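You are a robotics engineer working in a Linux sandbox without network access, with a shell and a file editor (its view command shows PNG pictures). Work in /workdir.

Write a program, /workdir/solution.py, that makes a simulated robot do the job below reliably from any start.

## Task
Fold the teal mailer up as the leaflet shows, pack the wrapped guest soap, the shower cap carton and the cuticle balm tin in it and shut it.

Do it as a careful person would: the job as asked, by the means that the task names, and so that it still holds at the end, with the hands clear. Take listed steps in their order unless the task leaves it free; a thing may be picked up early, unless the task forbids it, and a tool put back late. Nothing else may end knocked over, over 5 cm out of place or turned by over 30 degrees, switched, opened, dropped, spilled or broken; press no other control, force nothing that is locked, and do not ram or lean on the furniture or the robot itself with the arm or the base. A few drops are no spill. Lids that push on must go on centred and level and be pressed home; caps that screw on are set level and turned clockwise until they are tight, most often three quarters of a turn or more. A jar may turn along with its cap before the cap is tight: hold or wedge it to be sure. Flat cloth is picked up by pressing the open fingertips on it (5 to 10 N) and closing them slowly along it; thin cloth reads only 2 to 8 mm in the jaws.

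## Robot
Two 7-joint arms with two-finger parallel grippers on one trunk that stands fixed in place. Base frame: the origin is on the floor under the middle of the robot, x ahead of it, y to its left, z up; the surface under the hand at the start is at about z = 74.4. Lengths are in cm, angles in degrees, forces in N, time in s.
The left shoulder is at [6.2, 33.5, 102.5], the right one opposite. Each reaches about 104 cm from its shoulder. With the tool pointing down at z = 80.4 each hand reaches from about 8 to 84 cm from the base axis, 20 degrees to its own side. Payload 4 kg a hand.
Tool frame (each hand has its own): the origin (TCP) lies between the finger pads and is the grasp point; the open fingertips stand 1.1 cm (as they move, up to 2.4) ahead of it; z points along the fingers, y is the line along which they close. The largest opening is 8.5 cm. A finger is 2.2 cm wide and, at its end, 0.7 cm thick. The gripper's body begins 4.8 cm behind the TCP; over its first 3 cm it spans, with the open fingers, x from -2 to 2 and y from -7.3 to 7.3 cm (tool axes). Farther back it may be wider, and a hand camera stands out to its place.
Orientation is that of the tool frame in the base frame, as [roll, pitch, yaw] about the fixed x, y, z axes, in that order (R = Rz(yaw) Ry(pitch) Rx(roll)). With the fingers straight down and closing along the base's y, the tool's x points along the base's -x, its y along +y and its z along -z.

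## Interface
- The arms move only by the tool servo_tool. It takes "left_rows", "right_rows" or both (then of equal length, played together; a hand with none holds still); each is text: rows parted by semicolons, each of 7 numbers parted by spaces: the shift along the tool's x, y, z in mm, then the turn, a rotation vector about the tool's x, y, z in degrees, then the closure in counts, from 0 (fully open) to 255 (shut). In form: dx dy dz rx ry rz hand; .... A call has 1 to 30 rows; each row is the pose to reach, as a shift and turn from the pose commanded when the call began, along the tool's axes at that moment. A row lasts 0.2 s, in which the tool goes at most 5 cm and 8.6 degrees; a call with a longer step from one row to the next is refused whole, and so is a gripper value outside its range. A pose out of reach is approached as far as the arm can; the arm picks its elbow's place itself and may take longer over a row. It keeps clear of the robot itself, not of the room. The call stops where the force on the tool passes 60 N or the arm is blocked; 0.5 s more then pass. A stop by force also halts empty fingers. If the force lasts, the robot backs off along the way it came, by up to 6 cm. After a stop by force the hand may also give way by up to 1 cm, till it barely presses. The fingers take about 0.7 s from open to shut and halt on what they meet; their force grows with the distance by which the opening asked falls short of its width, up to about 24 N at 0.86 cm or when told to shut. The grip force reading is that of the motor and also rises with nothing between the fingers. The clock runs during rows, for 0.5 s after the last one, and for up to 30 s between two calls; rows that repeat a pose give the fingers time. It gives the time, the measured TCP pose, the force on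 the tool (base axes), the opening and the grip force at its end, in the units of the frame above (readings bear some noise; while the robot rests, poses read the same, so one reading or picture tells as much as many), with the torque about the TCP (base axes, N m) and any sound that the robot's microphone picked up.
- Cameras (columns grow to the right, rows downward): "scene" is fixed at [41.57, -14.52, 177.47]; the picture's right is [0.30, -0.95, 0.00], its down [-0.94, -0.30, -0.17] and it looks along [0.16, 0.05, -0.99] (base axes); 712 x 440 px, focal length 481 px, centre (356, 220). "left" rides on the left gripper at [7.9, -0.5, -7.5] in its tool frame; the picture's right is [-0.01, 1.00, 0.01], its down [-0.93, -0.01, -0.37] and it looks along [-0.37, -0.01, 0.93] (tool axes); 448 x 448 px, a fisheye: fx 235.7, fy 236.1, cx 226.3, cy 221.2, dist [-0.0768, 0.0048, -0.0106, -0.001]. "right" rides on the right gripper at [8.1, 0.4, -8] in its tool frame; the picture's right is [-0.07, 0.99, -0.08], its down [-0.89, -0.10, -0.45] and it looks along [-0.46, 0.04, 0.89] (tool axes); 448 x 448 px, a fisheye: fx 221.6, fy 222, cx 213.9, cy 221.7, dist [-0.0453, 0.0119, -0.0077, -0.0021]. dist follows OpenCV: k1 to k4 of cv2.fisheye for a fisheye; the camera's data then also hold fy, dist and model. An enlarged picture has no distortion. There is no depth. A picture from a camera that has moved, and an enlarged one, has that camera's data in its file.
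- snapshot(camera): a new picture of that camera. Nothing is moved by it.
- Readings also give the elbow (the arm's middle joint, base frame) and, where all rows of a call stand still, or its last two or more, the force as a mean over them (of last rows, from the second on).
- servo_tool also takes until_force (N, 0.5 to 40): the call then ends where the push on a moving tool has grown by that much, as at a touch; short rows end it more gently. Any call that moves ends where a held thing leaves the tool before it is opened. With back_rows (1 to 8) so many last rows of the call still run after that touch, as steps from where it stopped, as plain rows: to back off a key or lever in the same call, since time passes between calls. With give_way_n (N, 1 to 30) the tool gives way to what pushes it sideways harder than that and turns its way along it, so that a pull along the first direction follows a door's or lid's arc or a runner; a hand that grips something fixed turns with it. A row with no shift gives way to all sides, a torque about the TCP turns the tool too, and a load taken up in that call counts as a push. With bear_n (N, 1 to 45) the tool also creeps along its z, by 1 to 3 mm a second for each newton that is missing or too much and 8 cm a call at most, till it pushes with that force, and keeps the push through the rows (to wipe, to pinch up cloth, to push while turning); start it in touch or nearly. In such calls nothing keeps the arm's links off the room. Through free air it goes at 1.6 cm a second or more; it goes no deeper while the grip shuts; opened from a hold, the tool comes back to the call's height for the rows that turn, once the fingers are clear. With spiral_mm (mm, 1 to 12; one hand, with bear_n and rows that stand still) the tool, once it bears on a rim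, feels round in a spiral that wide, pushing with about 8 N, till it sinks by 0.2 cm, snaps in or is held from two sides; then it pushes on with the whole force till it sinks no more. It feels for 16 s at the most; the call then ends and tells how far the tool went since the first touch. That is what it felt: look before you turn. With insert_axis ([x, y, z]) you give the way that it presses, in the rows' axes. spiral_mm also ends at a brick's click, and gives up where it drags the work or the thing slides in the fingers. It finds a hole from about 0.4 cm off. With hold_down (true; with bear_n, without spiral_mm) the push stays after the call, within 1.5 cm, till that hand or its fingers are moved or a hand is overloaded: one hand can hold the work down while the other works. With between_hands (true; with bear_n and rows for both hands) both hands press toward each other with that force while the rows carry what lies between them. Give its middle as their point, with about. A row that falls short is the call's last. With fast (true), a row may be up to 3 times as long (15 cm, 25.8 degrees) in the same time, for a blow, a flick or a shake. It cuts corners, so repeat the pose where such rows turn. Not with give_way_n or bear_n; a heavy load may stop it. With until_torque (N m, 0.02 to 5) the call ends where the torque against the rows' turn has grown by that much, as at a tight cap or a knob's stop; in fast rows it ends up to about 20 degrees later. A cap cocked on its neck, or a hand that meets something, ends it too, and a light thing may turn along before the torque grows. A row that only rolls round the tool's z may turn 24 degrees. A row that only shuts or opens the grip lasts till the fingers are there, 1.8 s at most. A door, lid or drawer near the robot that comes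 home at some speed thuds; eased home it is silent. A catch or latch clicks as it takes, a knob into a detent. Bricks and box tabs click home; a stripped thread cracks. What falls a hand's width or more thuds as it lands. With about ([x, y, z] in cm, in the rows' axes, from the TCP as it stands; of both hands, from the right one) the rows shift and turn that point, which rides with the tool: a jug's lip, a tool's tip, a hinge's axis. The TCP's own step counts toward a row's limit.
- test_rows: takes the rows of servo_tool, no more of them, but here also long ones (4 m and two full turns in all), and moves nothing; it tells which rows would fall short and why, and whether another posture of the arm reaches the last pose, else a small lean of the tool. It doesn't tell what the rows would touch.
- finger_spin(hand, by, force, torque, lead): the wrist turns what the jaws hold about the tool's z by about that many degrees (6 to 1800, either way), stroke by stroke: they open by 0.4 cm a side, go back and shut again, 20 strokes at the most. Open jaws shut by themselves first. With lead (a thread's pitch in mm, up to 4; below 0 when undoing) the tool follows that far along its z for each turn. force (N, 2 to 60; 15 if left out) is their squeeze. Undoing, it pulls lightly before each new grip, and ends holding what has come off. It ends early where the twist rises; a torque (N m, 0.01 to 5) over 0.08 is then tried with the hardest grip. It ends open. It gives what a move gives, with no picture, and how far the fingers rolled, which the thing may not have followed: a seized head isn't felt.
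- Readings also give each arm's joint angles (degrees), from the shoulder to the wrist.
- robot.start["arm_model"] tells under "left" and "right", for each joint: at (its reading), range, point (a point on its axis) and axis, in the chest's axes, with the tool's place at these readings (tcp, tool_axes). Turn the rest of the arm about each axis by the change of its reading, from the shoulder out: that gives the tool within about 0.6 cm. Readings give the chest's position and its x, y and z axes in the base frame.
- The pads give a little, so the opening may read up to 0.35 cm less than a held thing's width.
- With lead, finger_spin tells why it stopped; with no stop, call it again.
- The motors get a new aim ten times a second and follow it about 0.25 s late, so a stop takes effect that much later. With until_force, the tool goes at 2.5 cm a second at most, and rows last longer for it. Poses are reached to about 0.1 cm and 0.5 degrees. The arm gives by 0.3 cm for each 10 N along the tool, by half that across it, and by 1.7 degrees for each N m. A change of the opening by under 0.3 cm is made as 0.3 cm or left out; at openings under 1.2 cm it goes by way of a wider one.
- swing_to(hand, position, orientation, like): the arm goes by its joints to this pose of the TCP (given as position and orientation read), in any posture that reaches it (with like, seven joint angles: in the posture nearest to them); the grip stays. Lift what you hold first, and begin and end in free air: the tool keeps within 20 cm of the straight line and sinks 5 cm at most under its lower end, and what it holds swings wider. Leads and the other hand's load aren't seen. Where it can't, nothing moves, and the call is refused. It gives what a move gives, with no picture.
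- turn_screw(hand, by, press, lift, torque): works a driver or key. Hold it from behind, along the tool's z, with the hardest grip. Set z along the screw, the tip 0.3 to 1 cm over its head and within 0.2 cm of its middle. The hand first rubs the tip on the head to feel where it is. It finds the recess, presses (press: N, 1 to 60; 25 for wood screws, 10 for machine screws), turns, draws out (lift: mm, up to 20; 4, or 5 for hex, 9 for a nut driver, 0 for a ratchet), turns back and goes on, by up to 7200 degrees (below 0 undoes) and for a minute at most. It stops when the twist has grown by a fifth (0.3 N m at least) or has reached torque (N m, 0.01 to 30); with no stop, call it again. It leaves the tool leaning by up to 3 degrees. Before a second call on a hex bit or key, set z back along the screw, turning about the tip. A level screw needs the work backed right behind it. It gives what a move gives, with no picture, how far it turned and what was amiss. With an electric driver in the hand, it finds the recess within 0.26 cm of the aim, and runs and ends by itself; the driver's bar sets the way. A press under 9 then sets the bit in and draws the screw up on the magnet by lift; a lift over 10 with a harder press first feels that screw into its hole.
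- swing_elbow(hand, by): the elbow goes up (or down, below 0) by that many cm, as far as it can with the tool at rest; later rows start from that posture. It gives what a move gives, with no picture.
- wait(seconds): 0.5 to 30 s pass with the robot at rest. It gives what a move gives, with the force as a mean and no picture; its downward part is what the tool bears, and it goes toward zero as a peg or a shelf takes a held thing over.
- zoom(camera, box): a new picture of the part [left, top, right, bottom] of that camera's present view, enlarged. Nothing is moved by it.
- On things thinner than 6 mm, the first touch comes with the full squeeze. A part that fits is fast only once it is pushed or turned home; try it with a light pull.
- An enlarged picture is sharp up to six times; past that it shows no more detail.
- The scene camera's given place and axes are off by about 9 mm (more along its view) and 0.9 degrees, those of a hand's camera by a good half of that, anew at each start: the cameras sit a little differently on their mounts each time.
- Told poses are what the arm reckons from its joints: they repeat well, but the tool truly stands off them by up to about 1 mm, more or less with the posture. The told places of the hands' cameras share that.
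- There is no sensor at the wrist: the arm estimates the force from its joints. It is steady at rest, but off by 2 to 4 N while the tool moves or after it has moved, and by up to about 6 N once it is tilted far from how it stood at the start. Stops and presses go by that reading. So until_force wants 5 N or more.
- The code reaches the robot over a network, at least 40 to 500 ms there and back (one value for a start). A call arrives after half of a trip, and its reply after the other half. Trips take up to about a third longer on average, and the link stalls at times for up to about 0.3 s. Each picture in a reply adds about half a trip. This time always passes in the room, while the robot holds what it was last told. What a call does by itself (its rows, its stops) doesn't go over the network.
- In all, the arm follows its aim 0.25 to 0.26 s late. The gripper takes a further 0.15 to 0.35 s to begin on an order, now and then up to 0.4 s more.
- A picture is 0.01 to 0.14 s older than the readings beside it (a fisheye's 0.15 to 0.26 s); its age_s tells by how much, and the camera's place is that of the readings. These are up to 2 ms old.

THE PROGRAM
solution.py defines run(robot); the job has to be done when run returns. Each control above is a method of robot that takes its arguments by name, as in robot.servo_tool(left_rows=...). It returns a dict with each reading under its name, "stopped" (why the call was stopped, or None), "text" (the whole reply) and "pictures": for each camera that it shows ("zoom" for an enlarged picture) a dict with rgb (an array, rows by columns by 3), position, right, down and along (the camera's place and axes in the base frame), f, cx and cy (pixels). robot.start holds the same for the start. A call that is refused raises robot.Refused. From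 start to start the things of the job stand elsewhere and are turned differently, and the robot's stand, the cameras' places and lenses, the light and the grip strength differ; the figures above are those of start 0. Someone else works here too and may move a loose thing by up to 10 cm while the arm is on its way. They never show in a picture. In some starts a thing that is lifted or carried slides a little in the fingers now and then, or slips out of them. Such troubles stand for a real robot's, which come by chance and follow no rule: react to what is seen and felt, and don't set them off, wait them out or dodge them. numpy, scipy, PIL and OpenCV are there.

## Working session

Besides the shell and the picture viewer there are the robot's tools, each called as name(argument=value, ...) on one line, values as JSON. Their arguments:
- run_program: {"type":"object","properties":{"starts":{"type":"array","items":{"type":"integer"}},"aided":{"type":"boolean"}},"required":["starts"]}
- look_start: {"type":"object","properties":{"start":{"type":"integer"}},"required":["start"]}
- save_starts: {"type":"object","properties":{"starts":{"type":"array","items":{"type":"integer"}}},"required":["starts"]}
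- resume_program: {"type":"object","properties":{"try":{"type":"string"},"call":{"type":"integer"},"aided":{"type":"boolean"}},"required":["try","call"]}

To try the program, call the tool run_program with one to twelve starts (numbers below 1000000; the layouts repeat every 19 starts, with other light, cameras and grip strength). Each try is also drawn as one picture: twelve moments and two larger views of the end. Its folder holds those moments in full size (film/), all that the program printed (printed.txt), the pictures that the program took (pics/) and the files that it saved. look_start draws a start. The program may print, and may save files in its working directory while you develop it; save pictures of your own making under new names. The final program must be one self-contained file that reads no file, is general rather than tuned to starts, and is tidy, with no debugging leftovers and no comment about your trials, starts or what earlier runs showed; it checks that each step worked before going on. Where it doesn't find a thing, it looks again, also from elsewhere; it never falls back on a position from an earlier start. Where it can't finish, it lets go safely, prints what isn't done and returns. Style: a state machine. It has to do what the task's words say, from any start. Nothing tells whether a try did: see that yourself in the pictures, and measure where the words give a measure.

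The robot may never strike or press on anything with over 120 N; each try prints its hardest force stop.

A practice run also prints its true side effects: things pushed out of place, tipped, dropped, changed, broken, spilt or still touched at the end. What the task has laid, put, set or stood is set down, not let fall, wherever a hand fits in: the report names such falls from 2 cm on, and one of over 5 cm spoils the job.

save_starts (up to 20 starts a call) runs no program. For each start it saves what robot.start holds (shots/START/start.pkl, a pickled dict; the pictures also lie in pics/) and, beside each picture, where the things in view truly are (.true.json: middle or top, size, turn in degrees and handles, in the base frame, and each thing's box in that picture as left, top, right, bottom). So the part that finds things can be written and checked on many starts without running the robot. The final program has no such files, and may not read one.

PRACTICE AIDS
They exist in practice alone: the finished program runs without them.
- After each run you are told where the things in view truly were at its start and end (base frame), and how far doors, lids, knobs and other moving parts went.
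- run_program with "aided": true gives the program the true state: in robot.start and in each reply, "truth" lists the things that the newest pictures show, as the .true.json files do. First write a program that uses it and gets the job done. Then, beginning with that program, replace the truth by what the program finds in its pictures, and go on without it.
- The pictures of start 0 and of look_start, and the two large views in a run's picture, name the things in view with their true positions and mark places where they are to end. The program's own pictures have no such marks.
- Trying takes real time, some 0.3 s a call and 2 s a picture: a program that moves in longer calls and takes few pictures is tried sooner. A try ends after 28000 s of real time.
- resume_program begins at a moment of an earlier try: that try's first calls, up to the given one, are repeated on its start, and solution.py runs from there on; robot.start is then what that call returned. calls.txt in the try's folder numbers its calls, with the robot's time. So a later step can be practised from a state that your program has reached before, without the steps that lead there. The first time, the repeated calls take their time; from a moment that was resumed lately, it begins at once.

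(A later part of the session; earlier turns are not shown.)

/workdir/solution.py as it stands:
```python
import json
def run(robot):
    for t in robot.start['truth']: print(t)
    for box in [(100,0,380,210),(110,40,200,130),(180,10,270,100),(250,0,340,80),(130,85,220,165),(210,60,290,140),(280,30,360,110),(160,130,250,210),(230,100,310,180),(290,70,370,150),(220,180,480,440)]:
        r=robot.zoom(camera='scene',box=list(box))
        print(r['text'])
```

View /workdir/dev/leaf.png

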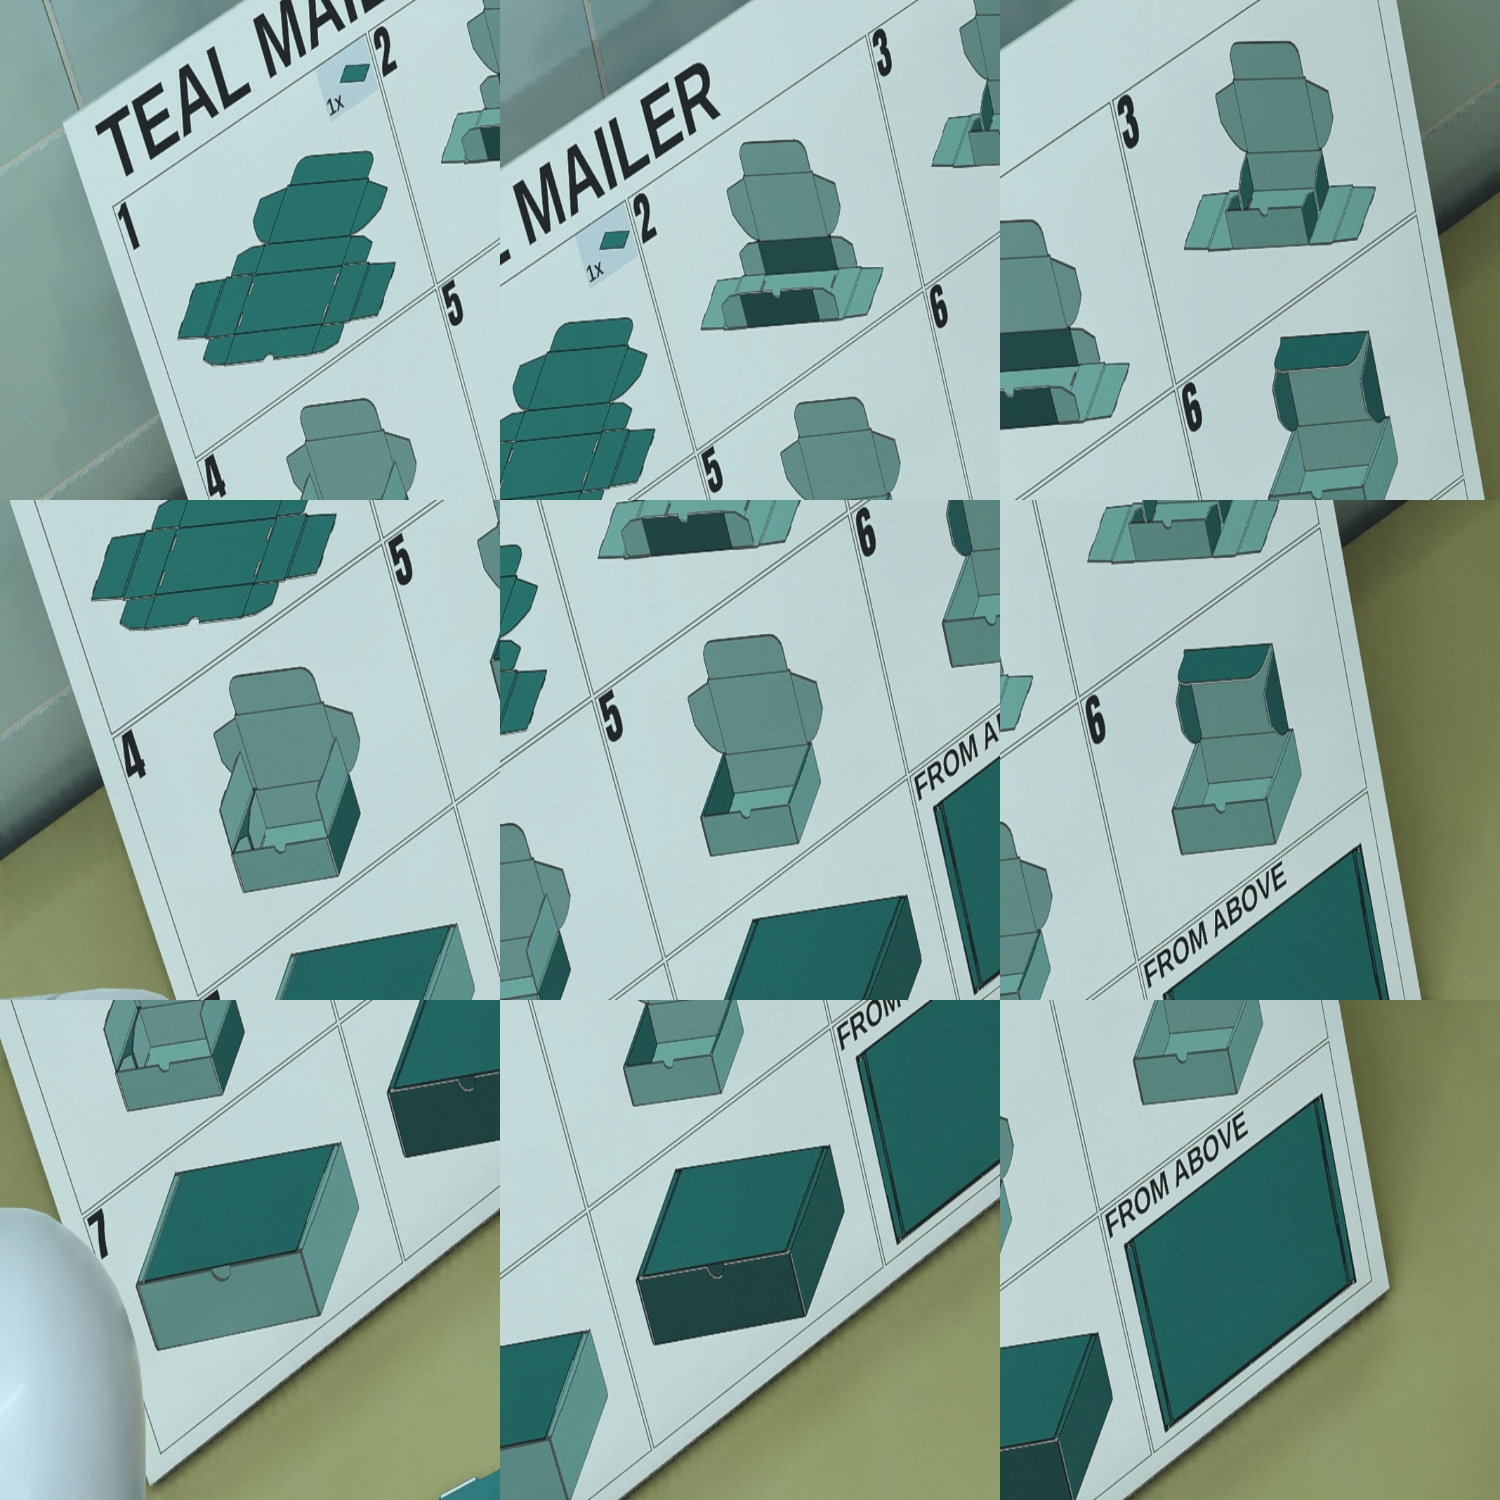

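```bash
cd /workdir; cat > dev/geo.py <<'EOF'
import json,pickle,numpy as np,collections
D=collections.defaultdict(list)
for i in range(19):
    T={}
    for c in ['scene','left','right']:
        for t in json.load(open(f'shots/{i}/pics/000_{c}.true.json'))['things']: T[t['name']]=t
    m=T['teal mailer']; c=np.array(m['centre']); a=np.radians(m['yaw'])
    # refine yaw
    if 'teal mailer tuck flap' in T:
        d=np.array(T['teal mailer tuck flap']['handles'][0])-c; a=np.arctan2(d[1],d[0])-np.pi/2
    R=np.array([[np.cos(a),np.sin(a),0],[-np.sin(a),np.cos(a),0],[0,0,1]])
    for n,t in T.items():
        if 'pivot' in t:
            D[n].append(np.r_[R@(t['centre']-c),R@(t['pivot']-c),R@t['axis'],R@(t['handles'][0]-c) if 'handles' in t else [0,0,0], t['now']])
        if 'top' in t: D[n].append(np.r_[R@(t['top']-c),t['size']])
np.set_printoptions(precision=2,suppress=True,linewidth=200)
for n in sorted(D): print(n[12:].ljust(18),len(D[n]),np.mean(D[n],0),np.std(D[n],0).max().round(2))
EOF
python3 dev/geo.py
python3 -c "
import cv2,json,numpy as np
im=cv2.imread('runs/002_start1/pics/011_zoom.png'); c=json.load(open('runs/002_start1/pics/011_zoom.json'))
a=np.radians(156);s=25
u,v=np.meshgrid(np.arange(-24,24,1/s),np.arange(30,-14,-1/s))
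P=np.stack([52.4+u*np.cos(a)-v*np.sin(a),-5.7+u*np.sin(a)+v*np.cos(a),u*0+73.9],-1)-c['position']
z=P@c['along'];x=P@c['right']/z*c['f']+c['cx'];y=P@c['down']/z*c['f']+c['cy']
cv2.imwrite('dev/ortho.png',cv2.remap(im,x.astype('f'),y.astype('f'),cv2.INTER_CUBIC))
"
```

```text
back wall          12 [ 0.02  8.51  0.    0.02  5.6   0.    1.   -0.    0.    0.    0.    0.    0.  ] 0.06
front wall         12 [ 0.01 -8.48  0.    0.01 -5.62  0.   -1.   -0.    0.    0.    0.    0.    0.  ] 0.05
inside             19 [ 0.02  0.4   0.1  15.2   8.6 ] 0.05
left back ear      13 [-11.78   8.33   0.    -9.33   8.53   0.     0.     1.     0.   -13.72   7.94   0.     0.  ] 0.06
left front ear     14 [-11.78  -8.35   0.    -9.31  -8.57   0.     0.     1.     0.   -13.72  -7.98   0.     0.  ] 0.06
left inner wall    15 [-18.7   -0.01   0.   -15.85  -0.01   0.     0.     1.     0.   -20.79  -0.02   0.     0.  ] 0.07
left lid wing      14 [-10.93  17.04   0.    -8.75  16.81   0.     0.     1.     0.   -12.95  18.21   0.     0.  ] 0.07
left outer wall    17 [-12.5   -0.02   0.    -9.57  -0.01   0.     0.     1.     0.     0.     0.     0.     0.  ] 0.05
left wall top      16 [-15.61  -0.03   0.   -15.36  -0.01   0.     0.     1.     0.     0.     0.     0.     0.  ] 0.07
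lid                10 [-0.03 16.88  0.    0.   11.39  0.    1.    0.    0.    0.    0.    0.    0.  ] 0.04
right back ear     14 [11.81  8.33  0.    9.34  8.55  0.   -0.   -1.    0.   13.75  7.94  0.    0.  ] 0.06
right front ear    15 [11.81 -8.33  0.    9.34 -8.55  0.   -0.   -1.    0.   13.76 -7.94  0.    0.  ] 0.07
right inner wall   14 [18.72  0.01  0.   15.88 -0.    0.   -0.   -1.    0.   20.8  -0.    0.    0.  ] 0.08
right lid wing     8 [10.93 17.07  0.    8.76 16.81  0.    0.   -1.    0.   12.94 18.22  0.    0.  ] 0.07
right outer wall   13 [12.5  -0.    0.    9.6   0.01  0.   -0.   -1.    0.    0.    0.    0.    0.  ] 0.05
right wall top     14 [15.64 -0.01  0.   15.39  0.    0.   -0.   -1.    0.    0.    0.    0.    0.  ] 0.08
tuck flap          8 [ 0.01 24.97  0.   -0.01 22.36  0.    1.    0.    0.    0.   26.79  0.    0.  ] 0.06
```

View /workdir/dev/ortho.png

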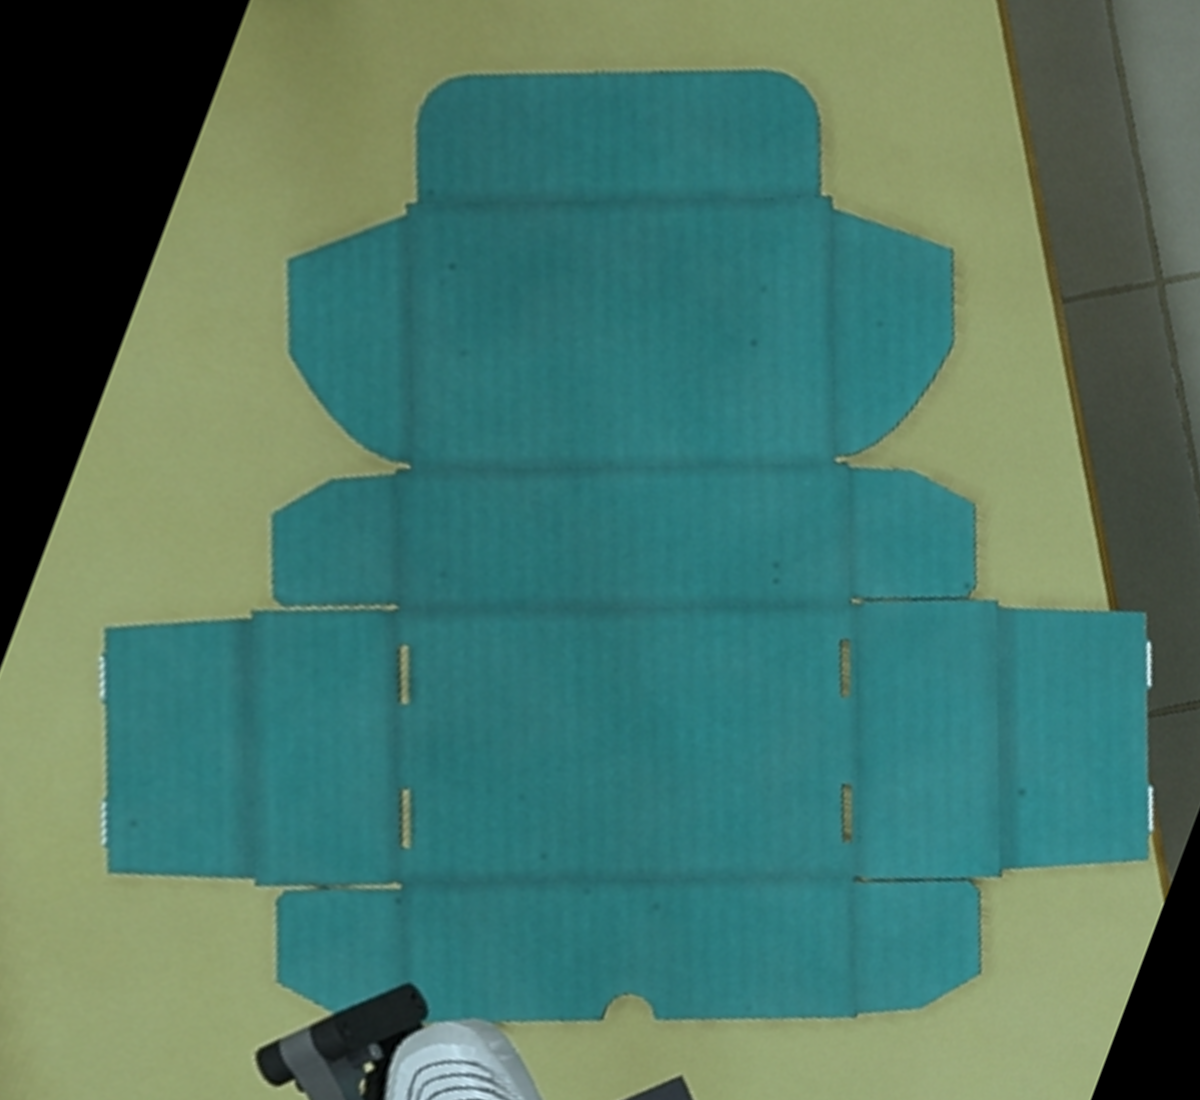

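```bash
cd /workdir; pip list 2>/dev/null | head -40; python3 -c "
import json,pickle,cv2,numpy as np
allp=None
S={}
for i in range(19):
    T=set()
    for c in ['scene','left','right']:
        for t in json.load(open(f'shots/{i}/pics/000_{c}.true.json'))['things']:
            if 'pivot' in t: T.add(t['name'][12:])
    S[i]=T
A=set.union(*S.values())
out=[]
for i in S:
    s=pickle.load(open(f'shots/{i}/start.pkl','rb'))
    c=s['pictures']['scene']
    print(i,'missing',sorted(A-S[i]), c['position'],c['f'], s['left_position'],s['right_position'])
    z=[t for t in json.load(open(f'shots/{i}/pics/000_scene.true.json'))['things']][0]['centre'][2]
    y,x=np.meshgrid(np.arange(80,-80,-.4),np.arange(120,10,-.4))
    P=np.stack([x,y,x*0+z],-1)-c['position']
    d=P@c['along'];u=P@c['right']/d*c['f']+c['cx'];v=P@c['down']/d*c['f']+c['cy']
    m=cv2.remap(c['rgb'][...,::-1].copy(),u.astype('f'),v.astype('f'),cv2.INTER_LINEAR)
    for X in range(20,120,20): cv2.line(m,(0,int((120-X)/.4)),(400,int((120-X)/.4)),(0,0,255),1); cv2.putText(m,str(X),(0,int((120-X)/.4)),0,.4,(0,255,255))
    cv2.line(m,(200,0),(200,300),(0,0,255),1);cv2.putText(m,str(i),(360,20),0,.7,(0,255,255),2)
    out.append(m)
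out.append(m*0)
cv2.imwrite('dev/lay.png',np.vstack([np.hstack(out[r*4:r*4+4]) for r in range(5)]))
"
```

```text
0 missing ['front wall', 'left front ear', 'right back ear', 'right lid wing', 'right outer wall'] [ 41.57 -14.52 177.47] 481.3 [54.0, 5.9, 106.52] [48.43, -39.84, 106.48]
1 missing ['back wall', 'left back ear', 'left inner wall', 'left wall top', 'right lid wing'] [ 21.35  12.87 173.28] 604.4 [53.18, 11.2, 99.28] [47.19, -35.33, 102.29]
2 missing ['left back ear', 'left front ear', 'left inner wall', 'left outer wall', 'left wall top'] [ 10.34   0.81 206.44] 604.4 [52.29, 14.62, 99.57] [49.11, -23.34, 101.92]
3 missing ['back wall', 'left lid wing', 'lid', 'right outer wall', 'tuck flap'] [ 30.31  66.73 132.77] 501.7 [44.18, 12.67, 104.22] [51.9, -35.23, 102.74]
4 missing ['back wall', 'lid', 'right back ear', 'right lid wing', 'tuck flap'] [ 41.42  -5.94 175.43] 352.2 [42.81, 16.79, 106.15] [50.53, -20.13, 100.69]
5 missing ['right back ear', 'right inner wall', 'right lid wing', 'right wall top', 'tuck flap'] [ 43.84   6.97 173.47] 449.5 [37.59, -0.91, 99.51] [41.98, -34.56, 108.63]
6 missing ['back wall', 'front wall', 'lid', 'right lid wing', 'tuck flap'] [ 12.54   9.24 203.37] 604.4 [51.26, 18.08, 102.28] [50.76, -36.82, 98.15]
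7 missing ['back wall', 'left lid wing', 'lid', 'right lid wing', 'tuck flap'] [ 43.1  -19.89 175.98] 481.0 [37.6, 0.77, 101.46] [54.04, -52.33, 97.74]
8 missing ['front wall', 'left front ear', 'lid', 'right lid wing', 'tuck flap'] [ 17.93 -15.9  171.59] 472.6 [45.37, -7.74, 107.3] [35.95, -55.21, 103.37]
9 missing ['right back ear', 'right front ear', 'right inner wall', 'right outer wall', 'right wall top'] [ 23.7   17.86 174.25] 381.3 [46.57, 28.07, 106.27] [52.71, -13.2, 98.43]
10 missing ['left back ear', 'left inner wall', 'left lid wing', 'left outer wall', 'left wall top'] [ 36.39  -0.72 180.51] 433.8 [37.43, -3.88, 107.73] [53.18, -52.18, 97.87]
11 missing ['left back ear', 'left inner wall', 'right inner wall', 'right outer wall', 'right wall top'] [ 42.08  -4.56 180.05] 517.2 [52.89, 38.89, 101.06] [52.95, -12.17, 98.17]
12 missing ['front wall', 'left front ear', 'lid', 'right lid wing', 'tuck flap'] [ 34.72   5.1  179.96] 604.4 [45.5, 6.78, 105.76] [49.26, -38.78, 102.93]
13 missing ['left back ear', 'left lid wing', 'lid', 'right lid wing', 'tuck flap'] [ 36.58  11.21 172.49] 510.1 [51.69, 16.81, 99.05] [51.91, -16.03, 101.1]
14 missing ['back wall', 'front wall', 'left front ear', 'right front ear', 'tuck flap'] [ 31.27 -11.38 175.67] 521.6 [52.62, 13.94, 99.28] [53.41, -27.97, 97.13]
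15 missing ['front wall', 'right front ear', 'right inner wall', 'right outer wall', 'right wall top'] [ 31.64 -14.9  178.12] 526.1 [37.34, 4.18, 104.84] [48.98, -41.48, 106.49]
16 missing ['front wall', 'lid', 'right front ear', 'right lid wing', 'tuck flap'] [ 17.68  -5.77 173.14] 539.5 [54.3, 2.57, 108.09] [44.29, -43.77, 108.76]
17 missing ['back wall', 'left back ear', 'left lid wing', 'lid', 'tuck flap'] [ 37.82 -21.18 172.7 ] 451.1 [43.32, 15.62, 107.82] [49.67, -22.07, 104.89]
18 missing ['right back ear', 'right inner wall', 'right lid wing', 'right outer wall', 'right wall top'] [ 41.71 -21.86 181.61] 479.7 [53.94, 6.63, 106.42] [49.63, -37.39, 106.23]
```

View /workdir/dev/lay.png

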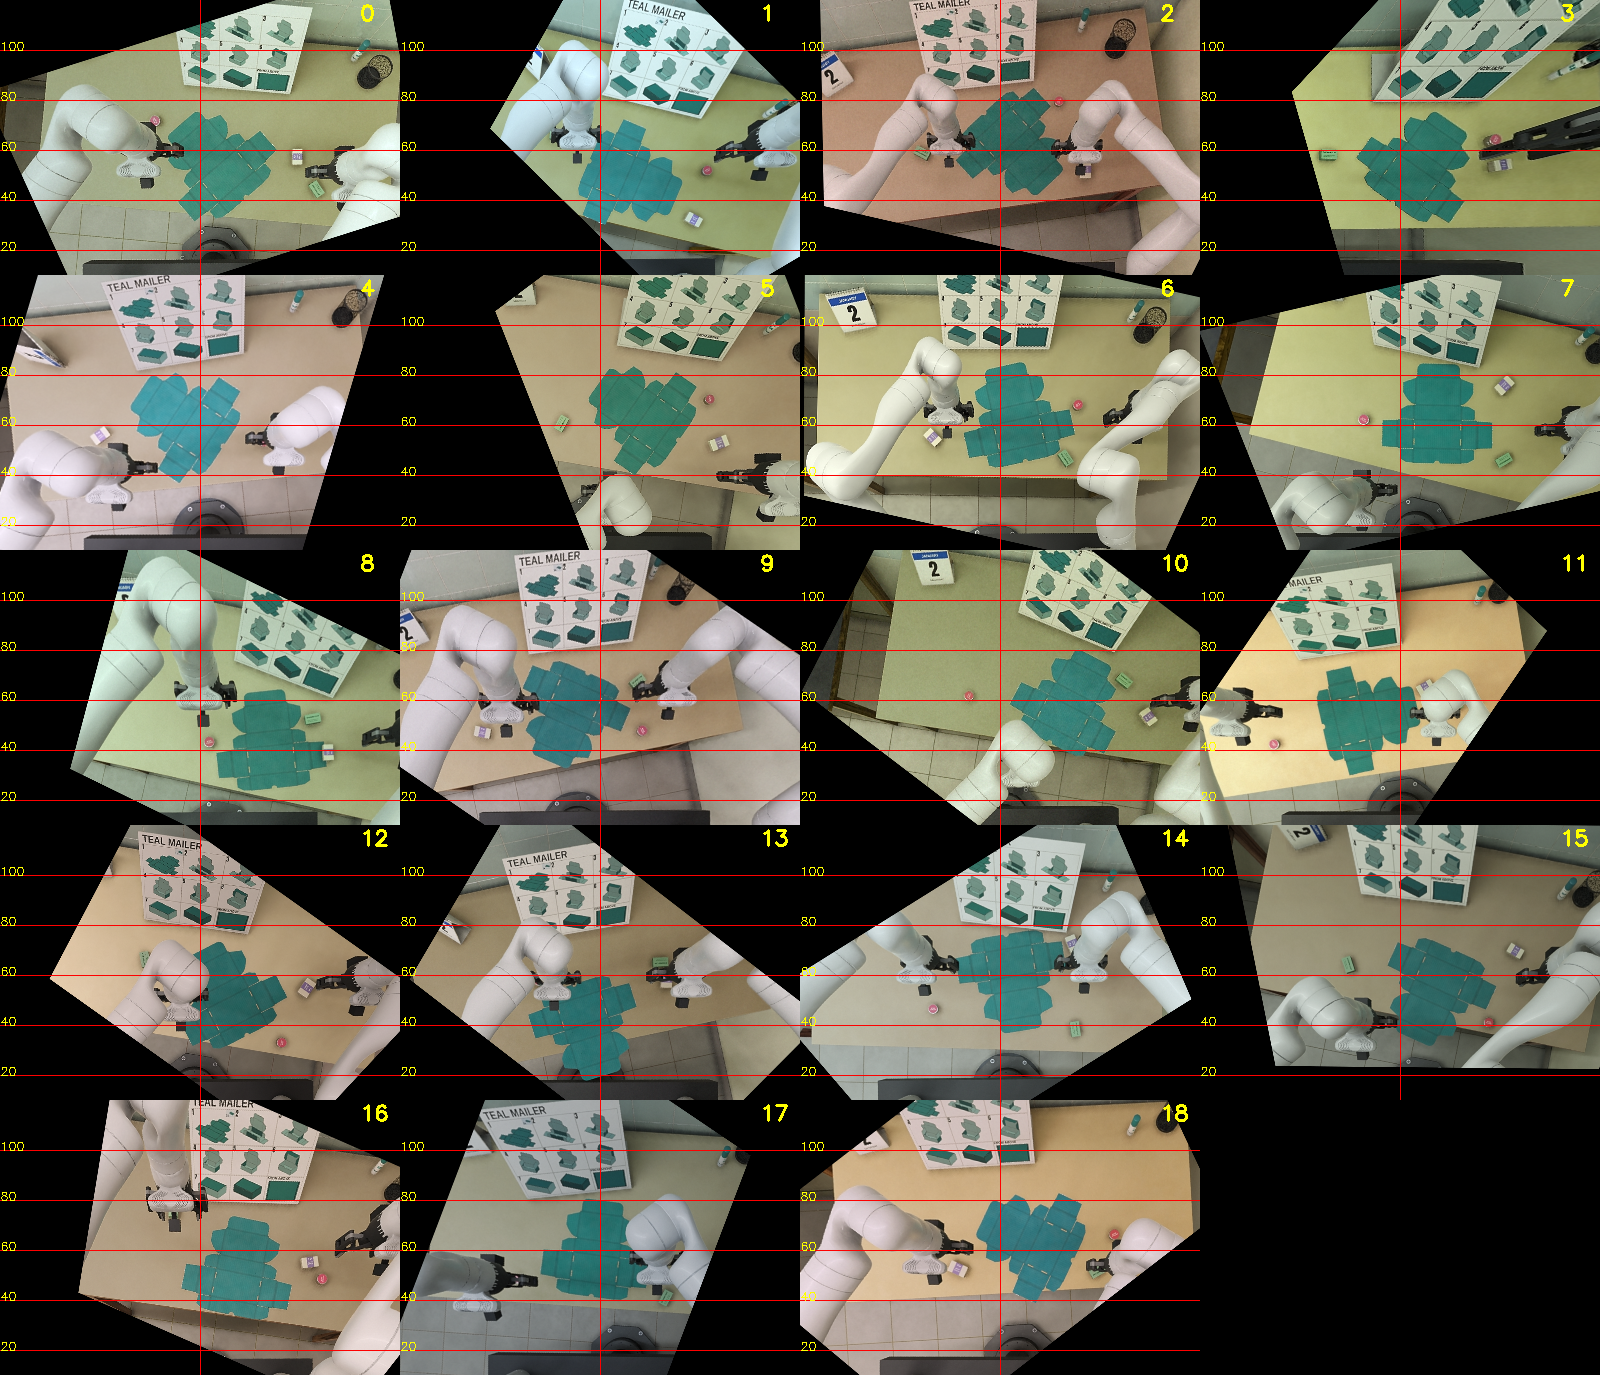

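```bash
cd /workdir; python3 -c "import mujoco" ; cat > dev/lib0.py <<'EOF'
import math
import numpy as np
import cv2
from scipy.spatial.transform import Rotation as Rot
np.set_printoptions(precision=2,suppress=True,linewidth=200)
SIDES=('left','right')
def vec(*a): return np.array(a,float)
def unit(v):
    v=np.asarray(v,float); return v/np.linalg.norm(v)
def turn(axis,deg): return Rot.from_rotvec(unit(axis)*math.radians(deg)).as_matrix()
def sin(d): return math.sin(math.radians(d))
def cos(d): return math.cos(math.radians(d))
X,Y,Z=np.eye(3)
def ahead(w): return math.sqrt(5.75**2-(w/2-.57)**2)-3.3
def aim(z,x):
    z=unit(z); x=np.asarray(x,float); x=unit(x-z*(x@z)); return np.column_stack([x,np.cross(z,x),z])
class Pose:
    def __init__(s,p,R,w): s.p=np.asarray(p,float); s.R=R; s.w=w
    @property
    def tip(s): return s.p+s.R[:,2]*ahead(s.w)
    def shifted(s,d): return Pose(s.p+d,s.R,s.w)
    def opened(s,w): return Pose(s.p,s.R,w)
def at_tip(t,R,w=0.): return Pose(np.asarray(t,float)-R[:,2]*ahead(w),R,w)
def blend(a,b,f):
    r=Rot.from_matrix(a.R.T@b.R).as_rotvec()
    return Pose(a.p+(b.p-a.p)*f,a.R@Rot.from_rotvec(r*f).as_matrix(),a.w+(b.w-a.w)*f)
def angle(A,B): return math.degrees(np.linalg.norm(Rot.from_matrix(A.T@B).as_rotvec()))
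class Rig:
    def __init__(s,robot):
        s.robot=robot; s.last=robot.start; s.truth={}
        s.note(robot.start)
        s.cmd={h:s.measured(h) for h in SIDES}
        for h in SIDES:
            if s.cmd[h].w<.6: s.cmd[h].w=0
    def note(s,r):
        if 'left_position' in r: s.last=r
        for t in r.get('truth',[]): s.truth[t['name'].replace('teal mailer ','')]=t
        return r
    def measured(s,h):
        return Pose(s.last[h+'_position'],Rot.from_euler('xyz',s.last[h+'_orientation'],degrees=True).as_matrix(),min(8.5,max(0,s.last[h+'_gripper_width'])))
    def force(s,h): return vec(*s.last[h+'_ft_force'])
    def go(s,step=4.,dstep=8.,**kw):
        paths={h:kw.pop(h) for h in SIDES if h in kw}
        paths={h:(p if isinstance(p,list) else [p]) for h,p in paths.items()}
        n=max(map(len,paths.values()))
        rows={h:[] for h in paths}; prev={h:s.cmd[h] for h in paths}
        for i in range(n):
            nxt={h:p[min(i,len(p)-1)] for h,p in paths.items()}
            k=max(1,max(math.ceil(max(np.linalg.norm(nxt[h].p-prev[h].p)/step,angle(prev[h].R,nxt[h].R)/dstep)) for h in paths))
            for h in paths: rows[h]+=[blend(prev[h],nxt[h],(j+1)/k) for j in range(k)]
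            prev=nxt
        N=len(next(iter(rows.values())))
        for i in range(0,N,30):
            args={}
            for h in paths:
                c=s.cmd[h]
                args[h+'_rows']=';'.join(' '.join('%.3f'%v for v in np.r_[c.R.T@(q.p-c.p)*10,Rot.from_matrix(c.R.T@q.R).as_rotvec(degrees=True)])+' %d'%round(255*(1-q.w/8.5)) for q in rows[h][i:i+30])
            r=s.note(s.robot.servo_tool(**args,**kw))
            for h in paths: s.cmd[h]=rows[h][i:i+30][-1]
            if r['stopped']:
                for h in paths: s.cmd[h]=s.measured(h).opened(s.cmd[h].w)
                if 'until_force' not in kw: print('STOP',r['stopped'])
                return r
        return r
    def show(s,tag,parts=None,box=None):
        if box is not None: s.note(s.robot.zoom(camera='scene',box=box))
        o='%s t=%.0f'%(tag,s.last['t'])
        for h in SIDES: o+=' | %s tip%s F%s w%.2f'%(h[0],s.frame.local(s.measured(h).tip),np.round(s.frame.R.T@s.force(h),1),s.last[h+'_gripper_width'])
        m=s.truth.get('teal mailer')
        if m: o+=' | M%s %s %s '%(s.frame.local(m['centre']),m['yaw'],m['tilt'])+' '.join('%s=%.0f'%(''.join(x[0] for x in n.split()),t['now']) for n,t in s.truth.items() if 'now' in t and abs(t['now'])>.6)
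        snd=[l for l in s.last['text'].split('\n') if 'sound' in l or 'heard' in l]
        print(o,*snd)
class Frame:
    def __init__(s,c,yaw): s.c=vec(*c); s.yaw=yaw; s.R=turn(Z,yaw)
    def world(s,p): return s.c+s.R@np.asarray(p,float)
    def local(s,p): return s.R.T@(np.asarray(p,float)-s.c)
    def pose(s,tip,z,x,w=0.): return at_tip(s.world(tip),s.R@aim(z,x),w)
def true_frame(rig):
    T=rig.truth; m=T['teal mailer']; yaw=m['yaw']
    return Frame([*m['centre'][:2],m['foot_top_z'][0]],yaw)
EOF
cat > dev/e1.py <<'EOF'
def run(robot):
    g=Rig(robot); F=g.frame=true_frame(g)
    L=lambda p:F.pose(p,(.5,0,-1),(0,-1,0))
    Rr=lambda p:F.pose(p,(0,-.03,-1),(0,-1,0))
    r=g.go(left=L((-6,3.5,3)),right=Rr((5,-13.5,3)))
    print(r['text'],r.keys(),r['pictures'].keys())
    r=g.go(left=L((-6,3.5,-1)),until_force=8,step=.3);print(r['text']); g.show('Ltouch')
    g.go(left=g.cmd['left'].shifted(-Z*.4)); g.show('Lpress')
    g.go(right=Rr((5,-13.5,-1)),until_force=6,step=.3); g.show('Rtouch')
    g.go(right=[g.cmd['right']]*2); g.show('Rstill')
    z=F.local(g.cmd['right'].tip)[2]
    for v in (-12.8,-12.6,-12.5,-12.4,-12.3):
        g.go(right=Rr((5,v,z)),step=.3); g.show('in %s'%v)
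    for a in (3,8,15,25,35,45):
        g.go(right=Rr((5,-6.7-5.6*cos(a),z+5.6*sin(a))),step=.3); g.show('arc %s'%a,box=[300,100,540,360] if a==25 else None)
    g.go(right=Rr((5,-14,4))); g.show('free')
    g.go(right=Rr((5,-14,.3))); 
    g.go(right=[Rr((5,-11,.3)),Rr((5,-9,2)),Rr((5,-6.9,3))],step=1); g.show('90')
    g.go(right=Rr((5,-12,3))); g.show('free')
    for v,z in ((-5,3),(-3.5,2.5),(-3,1.3)):
        g.go(right=[Rr((5,-7,2.5)),Rr((5,v,3)),Rr((5,v,z))],step=1); g.show('over')
        g.go(right=[Rr((5,v,3)),Rr((5,-12,3))],step=1); g.show('free')
    robot.wait(seconds=20); g.show('wait',box=[300,100,540,360])
    robot.wait(seconds=30); g.show('wait',box=[300,100,540,360])
EOF
cat dev/lib0.py dev/e1.py > solution.py
```

```text
(no output)
```

run_program(starts=[17], aided=true)

```text
start 17: the program ran to its end; ended at 96 s after 31 calls; force stops 0; side effects: guest box is still touched; picture: runs/003_start17/film.png
truly, at the start (base frame, cm): teal mailer middle [51.9, 2.8, 74.9], turned -97.0 degrees; wrapped guest soap middle [64.2, -23.4, 75.7], turned -145.0 degrees; teal mailer inside top [52.3, 2.8, 75.0], turned -97.0 degrees; shower cap carton middle [40.5, -25.9, 75.7], turned -27.0 degrees; cuticle balm tin middle [47.4, 33.3, 75.6], turned -134.0 degrees; teal mailer right inner wall middle [49.7, -15.8, 74.9], turned to 0.0 degrees (shut 90.0, open 0.0); teal mailer right wall top middle [50.1, -12.7, 74.9], turned to 0.0 degrees (shut 90.0, open 0.0); teal mailer right outer wall middle [50.4, -9.6, 74.9], turned to -0.0 degrees (shut 90.0, open 0.0); teal mailer left front ear middle [45.1, 15.5, 74.9], turned to -0.0 degrees (shut 90.0, open 0.0); teal mailer right back ear middle [58.8, -9.9, 74.9], turned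 to 0.0 degrees (shut 90.0, open 0.0); teal mailer right front ear middle [42.3, -7.9, 74.9], turned to -0.0 degrees (shut 90.0, open 0.0); teal mailer left outer wall middle [53.4, 15.2, 74.9], turned to -0.0 degrees (shut 90.0, open 0.0); teal mailer left wall top middle [53.8, 18.3, 74.9], turned to 0.0 degrees (shut 90.0, open 0.0); teal mailer front wall middle [43.5, 3.8, 74.9], turned to 0.0 degrees (shut 90.0, open 0.0); teal mailer left inner wall middle [54.2, 21.4, 74.9], turned to 0.0 degrees (shut 90.0, open 0.0); teal mailer right lid wing middle [67.6, -10.1, 74.9], turned to 0.0 degrees (shut 90.0, open 0.0)
truly, at the end (base frame, cm): teal mailer middle [52.0, 2.8, 74.9], turned -97.0 degrees; wrapped guest soap middle [64.2, -23.4, 75.7], turned -145.0 degrees; teal mailer inside top [52.4, 2.7, 75.0], turned -97.0 degrees; shower cap carton middle [40.5, -25.9, 75.7], turned -27.0 degrees; cuticle balm tin middle [47.4, 33.3, 75.6], turned -134.0 degrees; teal mailer left outer wall middle [53.5, 15.2, 74.9], turned to -0.0 degrees (shut 90.0, open 0.0); teal mailer left back ear middle [61.7, 13.6, 74.9], turned to 0.0 degrees (shut 90.0, open 0.0); teal mailer front wall middle [43.6, 3.7, 74.9], turned to 0.0 degrees (shut 90.0, open 0.0); teal mailer back wall middle [60.5, 1.8, 74.9], turned to -0.0 degrees (shut 90.0, open 0.0); teal mailer right front ear middle [42.4, -8.0, 74.9], turned to 0.0 degrees (shut 90.0, open 0.0); teal mailer left wall top middle [53.8, 18.3, 74.9], turned to -0.0 degrees (shut 90.0, open 0.0); teal mailer left inner wall middle [54.2, 21.4, 74.9], turned to 0.0 degrees (shut 90.0, open 0.0); teal mailer left front ear middle [45.1, 15.5, 74.9], turned to -0.0 degrees (shut 90.0, open 0.0); teal mailer left lid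 wing middle [70.2, 11.7, 74.9], turned to 0.0 degrees (shut 90.0, open 0.0); teal mailer right outer wall middle [50.6, -9.6, 74.9], turned to -0.0 degrees (shut 90.0, open 0.0); teal mailer lid middle [68.8, 0.9, 74.9], turned to 0.0 degrees (shut 90.0, open 0.0)
truly, parts that move: teal mailer right inner wall turns from 90 (shut) to 0 (open) degrees: 0 at the start, 0 to 0 on the way, 0 at the end; teal mailer right wall top turns from 90 (shut) to 0 (open) degrees: 0 at the start, 0 to 0 on the way, -0 at the end; teal mailer right outer wall turns from 90 (shut) to 0 (open) degrees: -0 at the start, -0 to -0 on the way, -0 at the end; teal mailer left front ear turns from 90 (shut) to 0 (open) degrees: -0 at the start, -0 to -0 on the way, -0 at the end; teal mailer right back ear turns from 90 (shut) to 0 (open) degrees: 0 at the start, 0 to 0 on the way, 0 at the end; teal mailer right front ear turns from 90 (shut) to 0 (open) degrees: -0 at the start, -0 to -0 on the way, 0 at the end; teal mailer left outer wall turns from 90 (shut) to 0 (open) degrees: -0 at the start, -0 to -0 on the way, -0 at the end; teal mailer left wall top turns from 90 (shut) to 0 (open) degrees: 0 at the start, 0 to 0 on the way, -0 at the end
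0 0 
arc 3 t=16 | l tip[-6.06  3.56  0.33] F[-0.1 -0.8  0.2] w0.00 | r tip[  4.96 -12.26   0.29] F[-0.7 -1.  -0.9] w0.00 | M[-0.01  0.1   0.1 ] -97.0 0 
arc 8 t=17 | l tip[-6.06  3.56  0.33] F[-0.3 -0.7  0.3] w0.00 | r tip[  4.99 -12.16   0.74] F[-0.4 -0.5 -0.8] w0.00 | M[-0.01  0.1   0.1 ] -97.0 0 
arc 15 t=18 | l tip[-6.06  3.56  0.33] F[-0.5 -0.8  0.4] w0.00 | r tip[  4.92 -12.04   1.47] F[-0.2 -1.3 -0.6] w0.00 | M[-0.01  0.1   0.1 ] -97.0 0 
arc 25 t=20 | l tip[-6.06  3.56  0.33] F[-0.3 -0.7  0.3] w0.00 | r tip[  4.95 -11.73   2.41] F[-1.1 -1.7 -1.1] w0.00 | M[-0.01  0.1   0.1 ] -97.0 0 
arc 35 t=21 | l tip[-6.06  3.55  0.33] F[-0.3 -0.9  0.3] w0.00 | r tip[  5.   -11.21   3.17] F[-0.7 -1.3 -0.2] w0.00 | M[-0.01  0.1   0.1 ] -97.0 0 
arc 45 t=23 | l tip[-6.06  3.55  0.33] F[-0.1 -0.9  0.4] w0.00 | r tip[  4.97 -10.61   3.97] F[ 0.  -0.9  0.1] w0.00 | M[-0.01  0.1   0.1 ] -97.0 0 
free t=24 | l tip[-6.06  3.54  0.33] F[ 0.3 -1.3  0. ] w0.00 | r tip[  5.01 -14.01   3.95] F[-0.5 -1.   0.1] w0.00 | M[-0.01  0.1   0.1 ] -97.0 0 
90 t=27 | l tip[-6.06  3.54  0.33] F[-0.  -1.6  0.3] w0.00 | r tip[ 5.   -6.87  2.98] F[-0.6 -0.4 -0.3] w0.00 | M[-0.01  0.1   0.1 ] -97.0 0 
free t=28 | l tip[-6.06  3.54  0.33] F[-0.1 -1.5  0.4] w0.00 | r tip[  4.96 -11.96   2.96] F[-0.5 -0.9 -1.2] w0.00 | M[-0.01  0.1   0.1 ] -97.0 0 
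over t=31 | l tip[-6.06  3.54  0.33] F[-0.  -1.5  0.1] w0.00 | r tip[ 5.03 -4.96  2.94] F[-0.2 -0.3 -0.5] w0.00 | M[-0.01  0.1   0.1 ] -97.0 0 
free t=33 | l tip[-6.06  3.54  0.33] F[-0.  -1.4  0.4] w0.00 | r tip[  4.99 -11.96   3.  ] F[-0.   0.2 -1. ] w0.00 | M[-0.01  0.1   0.1 ] -97.0 0 
over t=36 | l tip[-6.06  3.54  0.33] F[-0.  -1.5  0.4] w0.00 | r tip[ 5.   -3.49  2.43] F[-0.4 -1.1 -0.2] w0.00 | M[-0.01  0.1   0.1 ] -97.0 0 
free t=38 | l tip[-6.06  3.54  0.33] F[ 0.2 -1.3  0.1] w0.00 | r tip[  4.99 -12.     3.02] F[-0.3 -1.6 -0.5] w0.00 | M[-0.01  0.1   0.1 ] -97.0 0 
over t=42 | l tip[-6.06  3.54  0.33] F[ 0.1 -1.6  0.2] w0.00 | r tip[ 5.03 -2.98  1.25] F[-1.1 -0.9 -0.2] w0.00 | M[-0.01  0.1   0.1 ] -97.0 0 
free t=44 | l tip[-6.06  3.54  0.33] F[ 0.2 -1.5  0. ] w0.00 | r tip[  4.93 -11.93   2.97] F[-1.4 -1.   0. ] w0.00 | M[-0.01  0.1   0.1 ] -97.0 0 
wait t=44 | l tip[-6.06  3.54  0.33] F[ 0.2 -1.5  0. ] w0.00 | r tip[  4.93 -11.93   2.97] F[-1.4 -1.   0. ] w0.00 | M[-0.01  0.1   0.1 ] -97.0 0 
wait t=44 | l tip[-6.06  3.54  0.33] F[ 0.2 -1.5  0. ] w0.00 | r tip[  4.93 -11.93   2.97] F[-1.4 -1.   0. ] w0.00 | M[-0.01  0.1   0.1 ] -97.0 0
```

```bash
cd /workdir; cat $(ls -d runs/* | tail -1)/printed.txt
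```

```text
t: 2.5
left_position: [56.26, 9.4, 79.94]
left_orientation: [-153.4, 0.0, 173.0]
left_ft_force: [-1.0, 0.3, -1.4]
left_wrist_torque: [-0.11, 0.01, 0.29]
left_gripper_width: 0.0
left_grip_force: 21.8
left_joint angles: [-14.5, 58.5, -46.6, 87.5, 17.7, 42.3, 160.8]
left_elbow: [40.29, 42.6, 124.9]
right_position: [37.94, -0.55, 80.15]
right_orientation: [-180.0, -1.8, 173.0]
right_ft_force: [-1.0, 0.0, -0.3]
right_wrist_torque: [-0.2, -0.19, -0.12]
right_gripper_width: 0.0
right_grip_force: 21.6
right_joint angles: [17.9, 47.0, -42.7, 101.0, 38.9, 49.0, 94.6]
right_elbow: [35.2, -24.3, 131.51]
left joints allow a turn about the tool's z of: [50.0, -360.0]
right joints allow a turn about the tool's z of: [360.0, -100.0]
chest position: [-0.01, 0.0, 102.48]
chest axes: [[1.0, 0.0001, -0.0001], [-0.0001, 1.0, 0.0], [0.0001, 0.0, 1.0]] dict_keys(['stopped', 'text', 't', 'left_position', 'left_orientation', 'left_ft_force', 'left_wrist_torque', 'left_gripper_width', 'left_grip_force', 'left_joint angles', 'left_elbow', 'right_position', 'right_orientation', 'right_ft_force', 'right_wrist_torque', 'right_gripper_width', 'right_grip_force', 'right_joint angles', 'right_elbow', "left joints allow a turn about the tool's z of", "right joints allow a turn about the tool's z of", 'chest position', 'chest axes', 'truth', 'pictures']) dict_keys([])
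t: 5.6
left_position: [56.27, 9.45, 77.29]
left_orientation: [-153.4, 0.0, 173.0]
left_ft_force: [-2.0, 1.0, 0.5]
left_wrist_torque: [-0.1, -0.16, 0.15]
left_gripper_width: 0.0
left_grip_force: 21.8
left_joint angles: [-15.1, 62.0, -47.8, 87.9, 22.7, 40.3, 158.2]
left_elbow: [41.49, 43.29, 122.59]
right_position: [37.92, -0.52, 80.2]
right_orientation: [-179.9, -1.8, 173.1]
right_ft_force: [-1.4, 0.7, -0.5]
right_wrist_torque: [-0.18, -0.28, -0.07]
right_gripper_width: 0.0
right_grip_force: 21.9
right_joint angles: [17.9, 47.0, -42.7, 101.0, 38.8, 49.1, 94.6]
right_elbow: [35.2, -24.3, 131.51]
left joints allow a turn about the tool's z of: [50.0, -360.0]
chest position: [-0.01, 0.0, 102.48]
chest axes: [[1.0, 0.0, 0.0], [0.0, 1.0, 0.0], [0.0, 0.0, 1.0]]
stopped in row 12 (left hand): the force on the tool changed by as much as was asked; the commanded pose now lies on the row's line, as far along as the tool got
Ltouch t=6 | l tip[-6.05  3.53  0.32] F[-0.7 -2.1  0.5] w0.00 | r tip[  5.   -13.55   2.98] F[-0.5 -1.5 -0.5] w0.00 | M[-0.01  0.1   0.1 ] -97.0 0 
Lpress t=6 | l tip[-6.05  3.55  0.27] F[-0.5 -1.8  4.8] w0.00 | r tip[  5.   -13.56   2.98] F[-0.5 -1.5 -0.4] w0.00 | M[-0.01  0.1   0.1 ] -97.0 0 
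Rtouch t=10 | l tip[-6.05  3.55  0.33] F[-0.2 -1.6  0.3] w0.00 | r tip[  5.04 -13.59   0.03] F[-0.7 -1.4  1.7] w0.00 | M[-0.01  0.1   0.1 ] -97.0 0 
Rstill t=10 | l tip[-6.05  3.55  0.33] F[ 0.3 -1.3  0.4] w0.00 | r tip[  5.03 -13.58   0.03] F[-0.8 -1.3  1.4] w0.00 | M[-0.01  0.1   0.1 ] -97.0 0 
in -12.8 t=12 | l tip[-6.05  3.55  0.33] F[ 0.4 -1.3  0.3] w0.00 | r tip[  4.98 -12.78   0.05] F[-0.4 -0.7 -0.6] w0.00 | M[-0.01  0.1   0.1 ] -97.0 0 
in -12.6 t=13 | l tip[-6.05  3.55  0.33] F[ 0.3 -1.3  0.3] w0.00 | r tip[  4.94 -12.6    0.02] F[-0.5 -1.1 -0.4] w0.00 | M[-0.01  0.1   0.1 ] -97.0 0 
in -12.5 t=13 | l tip[-6.05  3.55  0.33] F[ 0.4 -1.3  0.3] w0.00 | r tip[  4.98 -12.48   0.04] F[-0.3 -0.9 -0.7] w0.00 | M[-0.01  0.1   0.1 ] -97.0 0 
in -12.4 t=14 | l tip[-6.05  3.55  0.33] F[ 0.4 -1.4  0.4] w0.00 | r tip[  5.   -12.4    0.02] F[-0.2 -0.8 -0.5] w0.00 | M[-0.01  0.1   0.1 ] -97.0 0 
in -12.3 t=15 | l tip[-6.06  3.56  0.34] F[ 0.3 -0.9  0. ] w0.00 | r tip[  5.02 -12.34   0.02] F[-0.1 -1.3 -1. ] w0.00 | M[-0.01  0.1   0.1 ] -97.0 0 
arc 3 t=16 | l tip[-6.06  3.56  0.33] F[-0.1 -0.8  0.2] w0.00 | r tip[  4.96 -12.26   0.29] F[-0.7 -1.  -0.9] w0.00 | M[-0.01  0.1   0.1 ] -97.0 0 
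arc 8 t=17 | l tip[-6.06  3.56  0.33] F[-0.3 -0.7  0.3] w0.00 | r tip[  4.99 -12.16   0.74] F[-0.4 -0.5 -0.8] w0.00 | M[-0.01  0.1   0.1 ] -97.0 0 
arc 15 t=18 | l tip[-6.06  3.56  0.33] F[-0.5 -0.8  0.4] w0.00 | r tip[  4.92 -12.04   1.47] F[-0.2 -1.3 -0.6] w0.00 | M[-0.01  0.1   0.1 ] -97.0 0 
arc 25 t=20 | l tip[-6.06  3.56  0.33] F[-0.3 -0.7  0.3] w0.00 | r tip[  4.95 -11.73   2.41] F[-1.1 -1.7 -1.1] w0.00 | M[-0.01  0.1   0.1 ] -97.0 0 
arc 35 t=21 | l tip[-6.06  3.55  0.33] F[-0.3 -0.9  0.3] w0.00 | r tip[  5.   -11.21   3.17] F[-0.7 -1.3 -0.2] w0.00 | M[-0.01  0.1   0.1 ] -97.0 0 
arc 45 t=23 | l tip[-6.06  3.55  0.33] F[-0.1 -0.9  0.4] w0.00 | r tip[  4.97 -10.61   3.97] F[ 0.  -0.9  0.1] w0.00 | M[-0.01  0.1   0.1 ] -97.0 0 
free t=24 | l tip[-6.06  3.54  0.33] F[ 0.3 -1.3  0. ] w0.00 | r tip[  5.01 -14.01   3.95] F[-0.5 -1.   0.1] w0.00 | M[-0.01  0.1   0.1 ] -97.0 0 
90 t=27 | l tip[-6.06  3.54  0.33] F[-0.  -1.6  0.3] w0.00 | r tip[ 5.   -6.87  2.98] F[-0.6 -0.4 -0.3] w0.00 | M[-0.01  0.1   0.1 ] -97.0 0 
free t=28 | l tip[-6.06  3.54  0.33] F[-0.1 -1.5  0.4] w0.00 | r tip[  4.96 -11.96   2.96] F[-0.5 -0.9 -1.2] w0.00 | M[-0.01  0.1   0.1 ] -97.0 0 
over t=31 | l tip[-6.06  3.54  0.33] F[-0.  -1.5  0.1] w0.00 | r tip[ 5.03 -4.96  2.94] F[-0.2 -0.3 -0.5] w0.00 | M[-0.01  0.1   0.1 ] -97.0 0 
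free t=33 | l tip[-6.06  3.54  0.33] F[-0.  -1.4  0.4] w0.00 | r tip[  4.99 -11.96   3.  ] F[-0.   0.2 -1. ] w0.00 | M[-0.01  0.1   0.1 ] -97.0 0 
over t=36 | l tip[-6.06  3.54  0.33] F[-0.  -1.5  0.4] w0.00 | r tip[ 5.   -3.49  2.43] F[-0.4 -1.1 -0.2] w0.00 | M[-0.01  0.1   0.1 ] -97.0 0 
free t=38 | l tip[-6.06  3.54  0.33] F[ 0.2 -1.3  0.1] w0.00 | r tip[  4.99 -12.     3.02] F[-0.3 -1.6 -0.5] w0.00 | M[-0.01  0.1   0.1 ] -97.0 0 
over t=42 | l tip[-6.06  3.54  0.33] F[ 0.1 -1.6  0.2] w0.00 | r tip[ 5.03 -2.98  1.25] F[-1.1 -0.9 -0.2] w0.00 | M[-0.01  0.1   0.1 ] -97.0 0 
free t=44 | l tip[-6.06  3.54  0.33] F[ 0.2 -1.5  0. ] w0.00 | r tip[  4.93 -11.93   2.97] F[-1.4 -1.   0. ] w0.00 | M[-0.01  0.1   0.1 ] -97.0 0 
wait t=44 | l tip[-6.06  3.54  0.33] F[ 0.2 -1.5  0. ] w0.00 | r tip[  4.93 -11.93   2.97] F[-1.4 -1.   0. ] w0.00 | M[-0.01  0.1   0.1 ] -97.0 0 
wait t=44 | l tip[-6.06  3.54  0.33] F[ 0.2 -1.5  0. ] w0.00 | r tip[  4.93 -11.93   2.97] F[-1.4 -1.   0. ] w0.00 | M[-0.01  0.1   0.1 ] -97.0 0 
```

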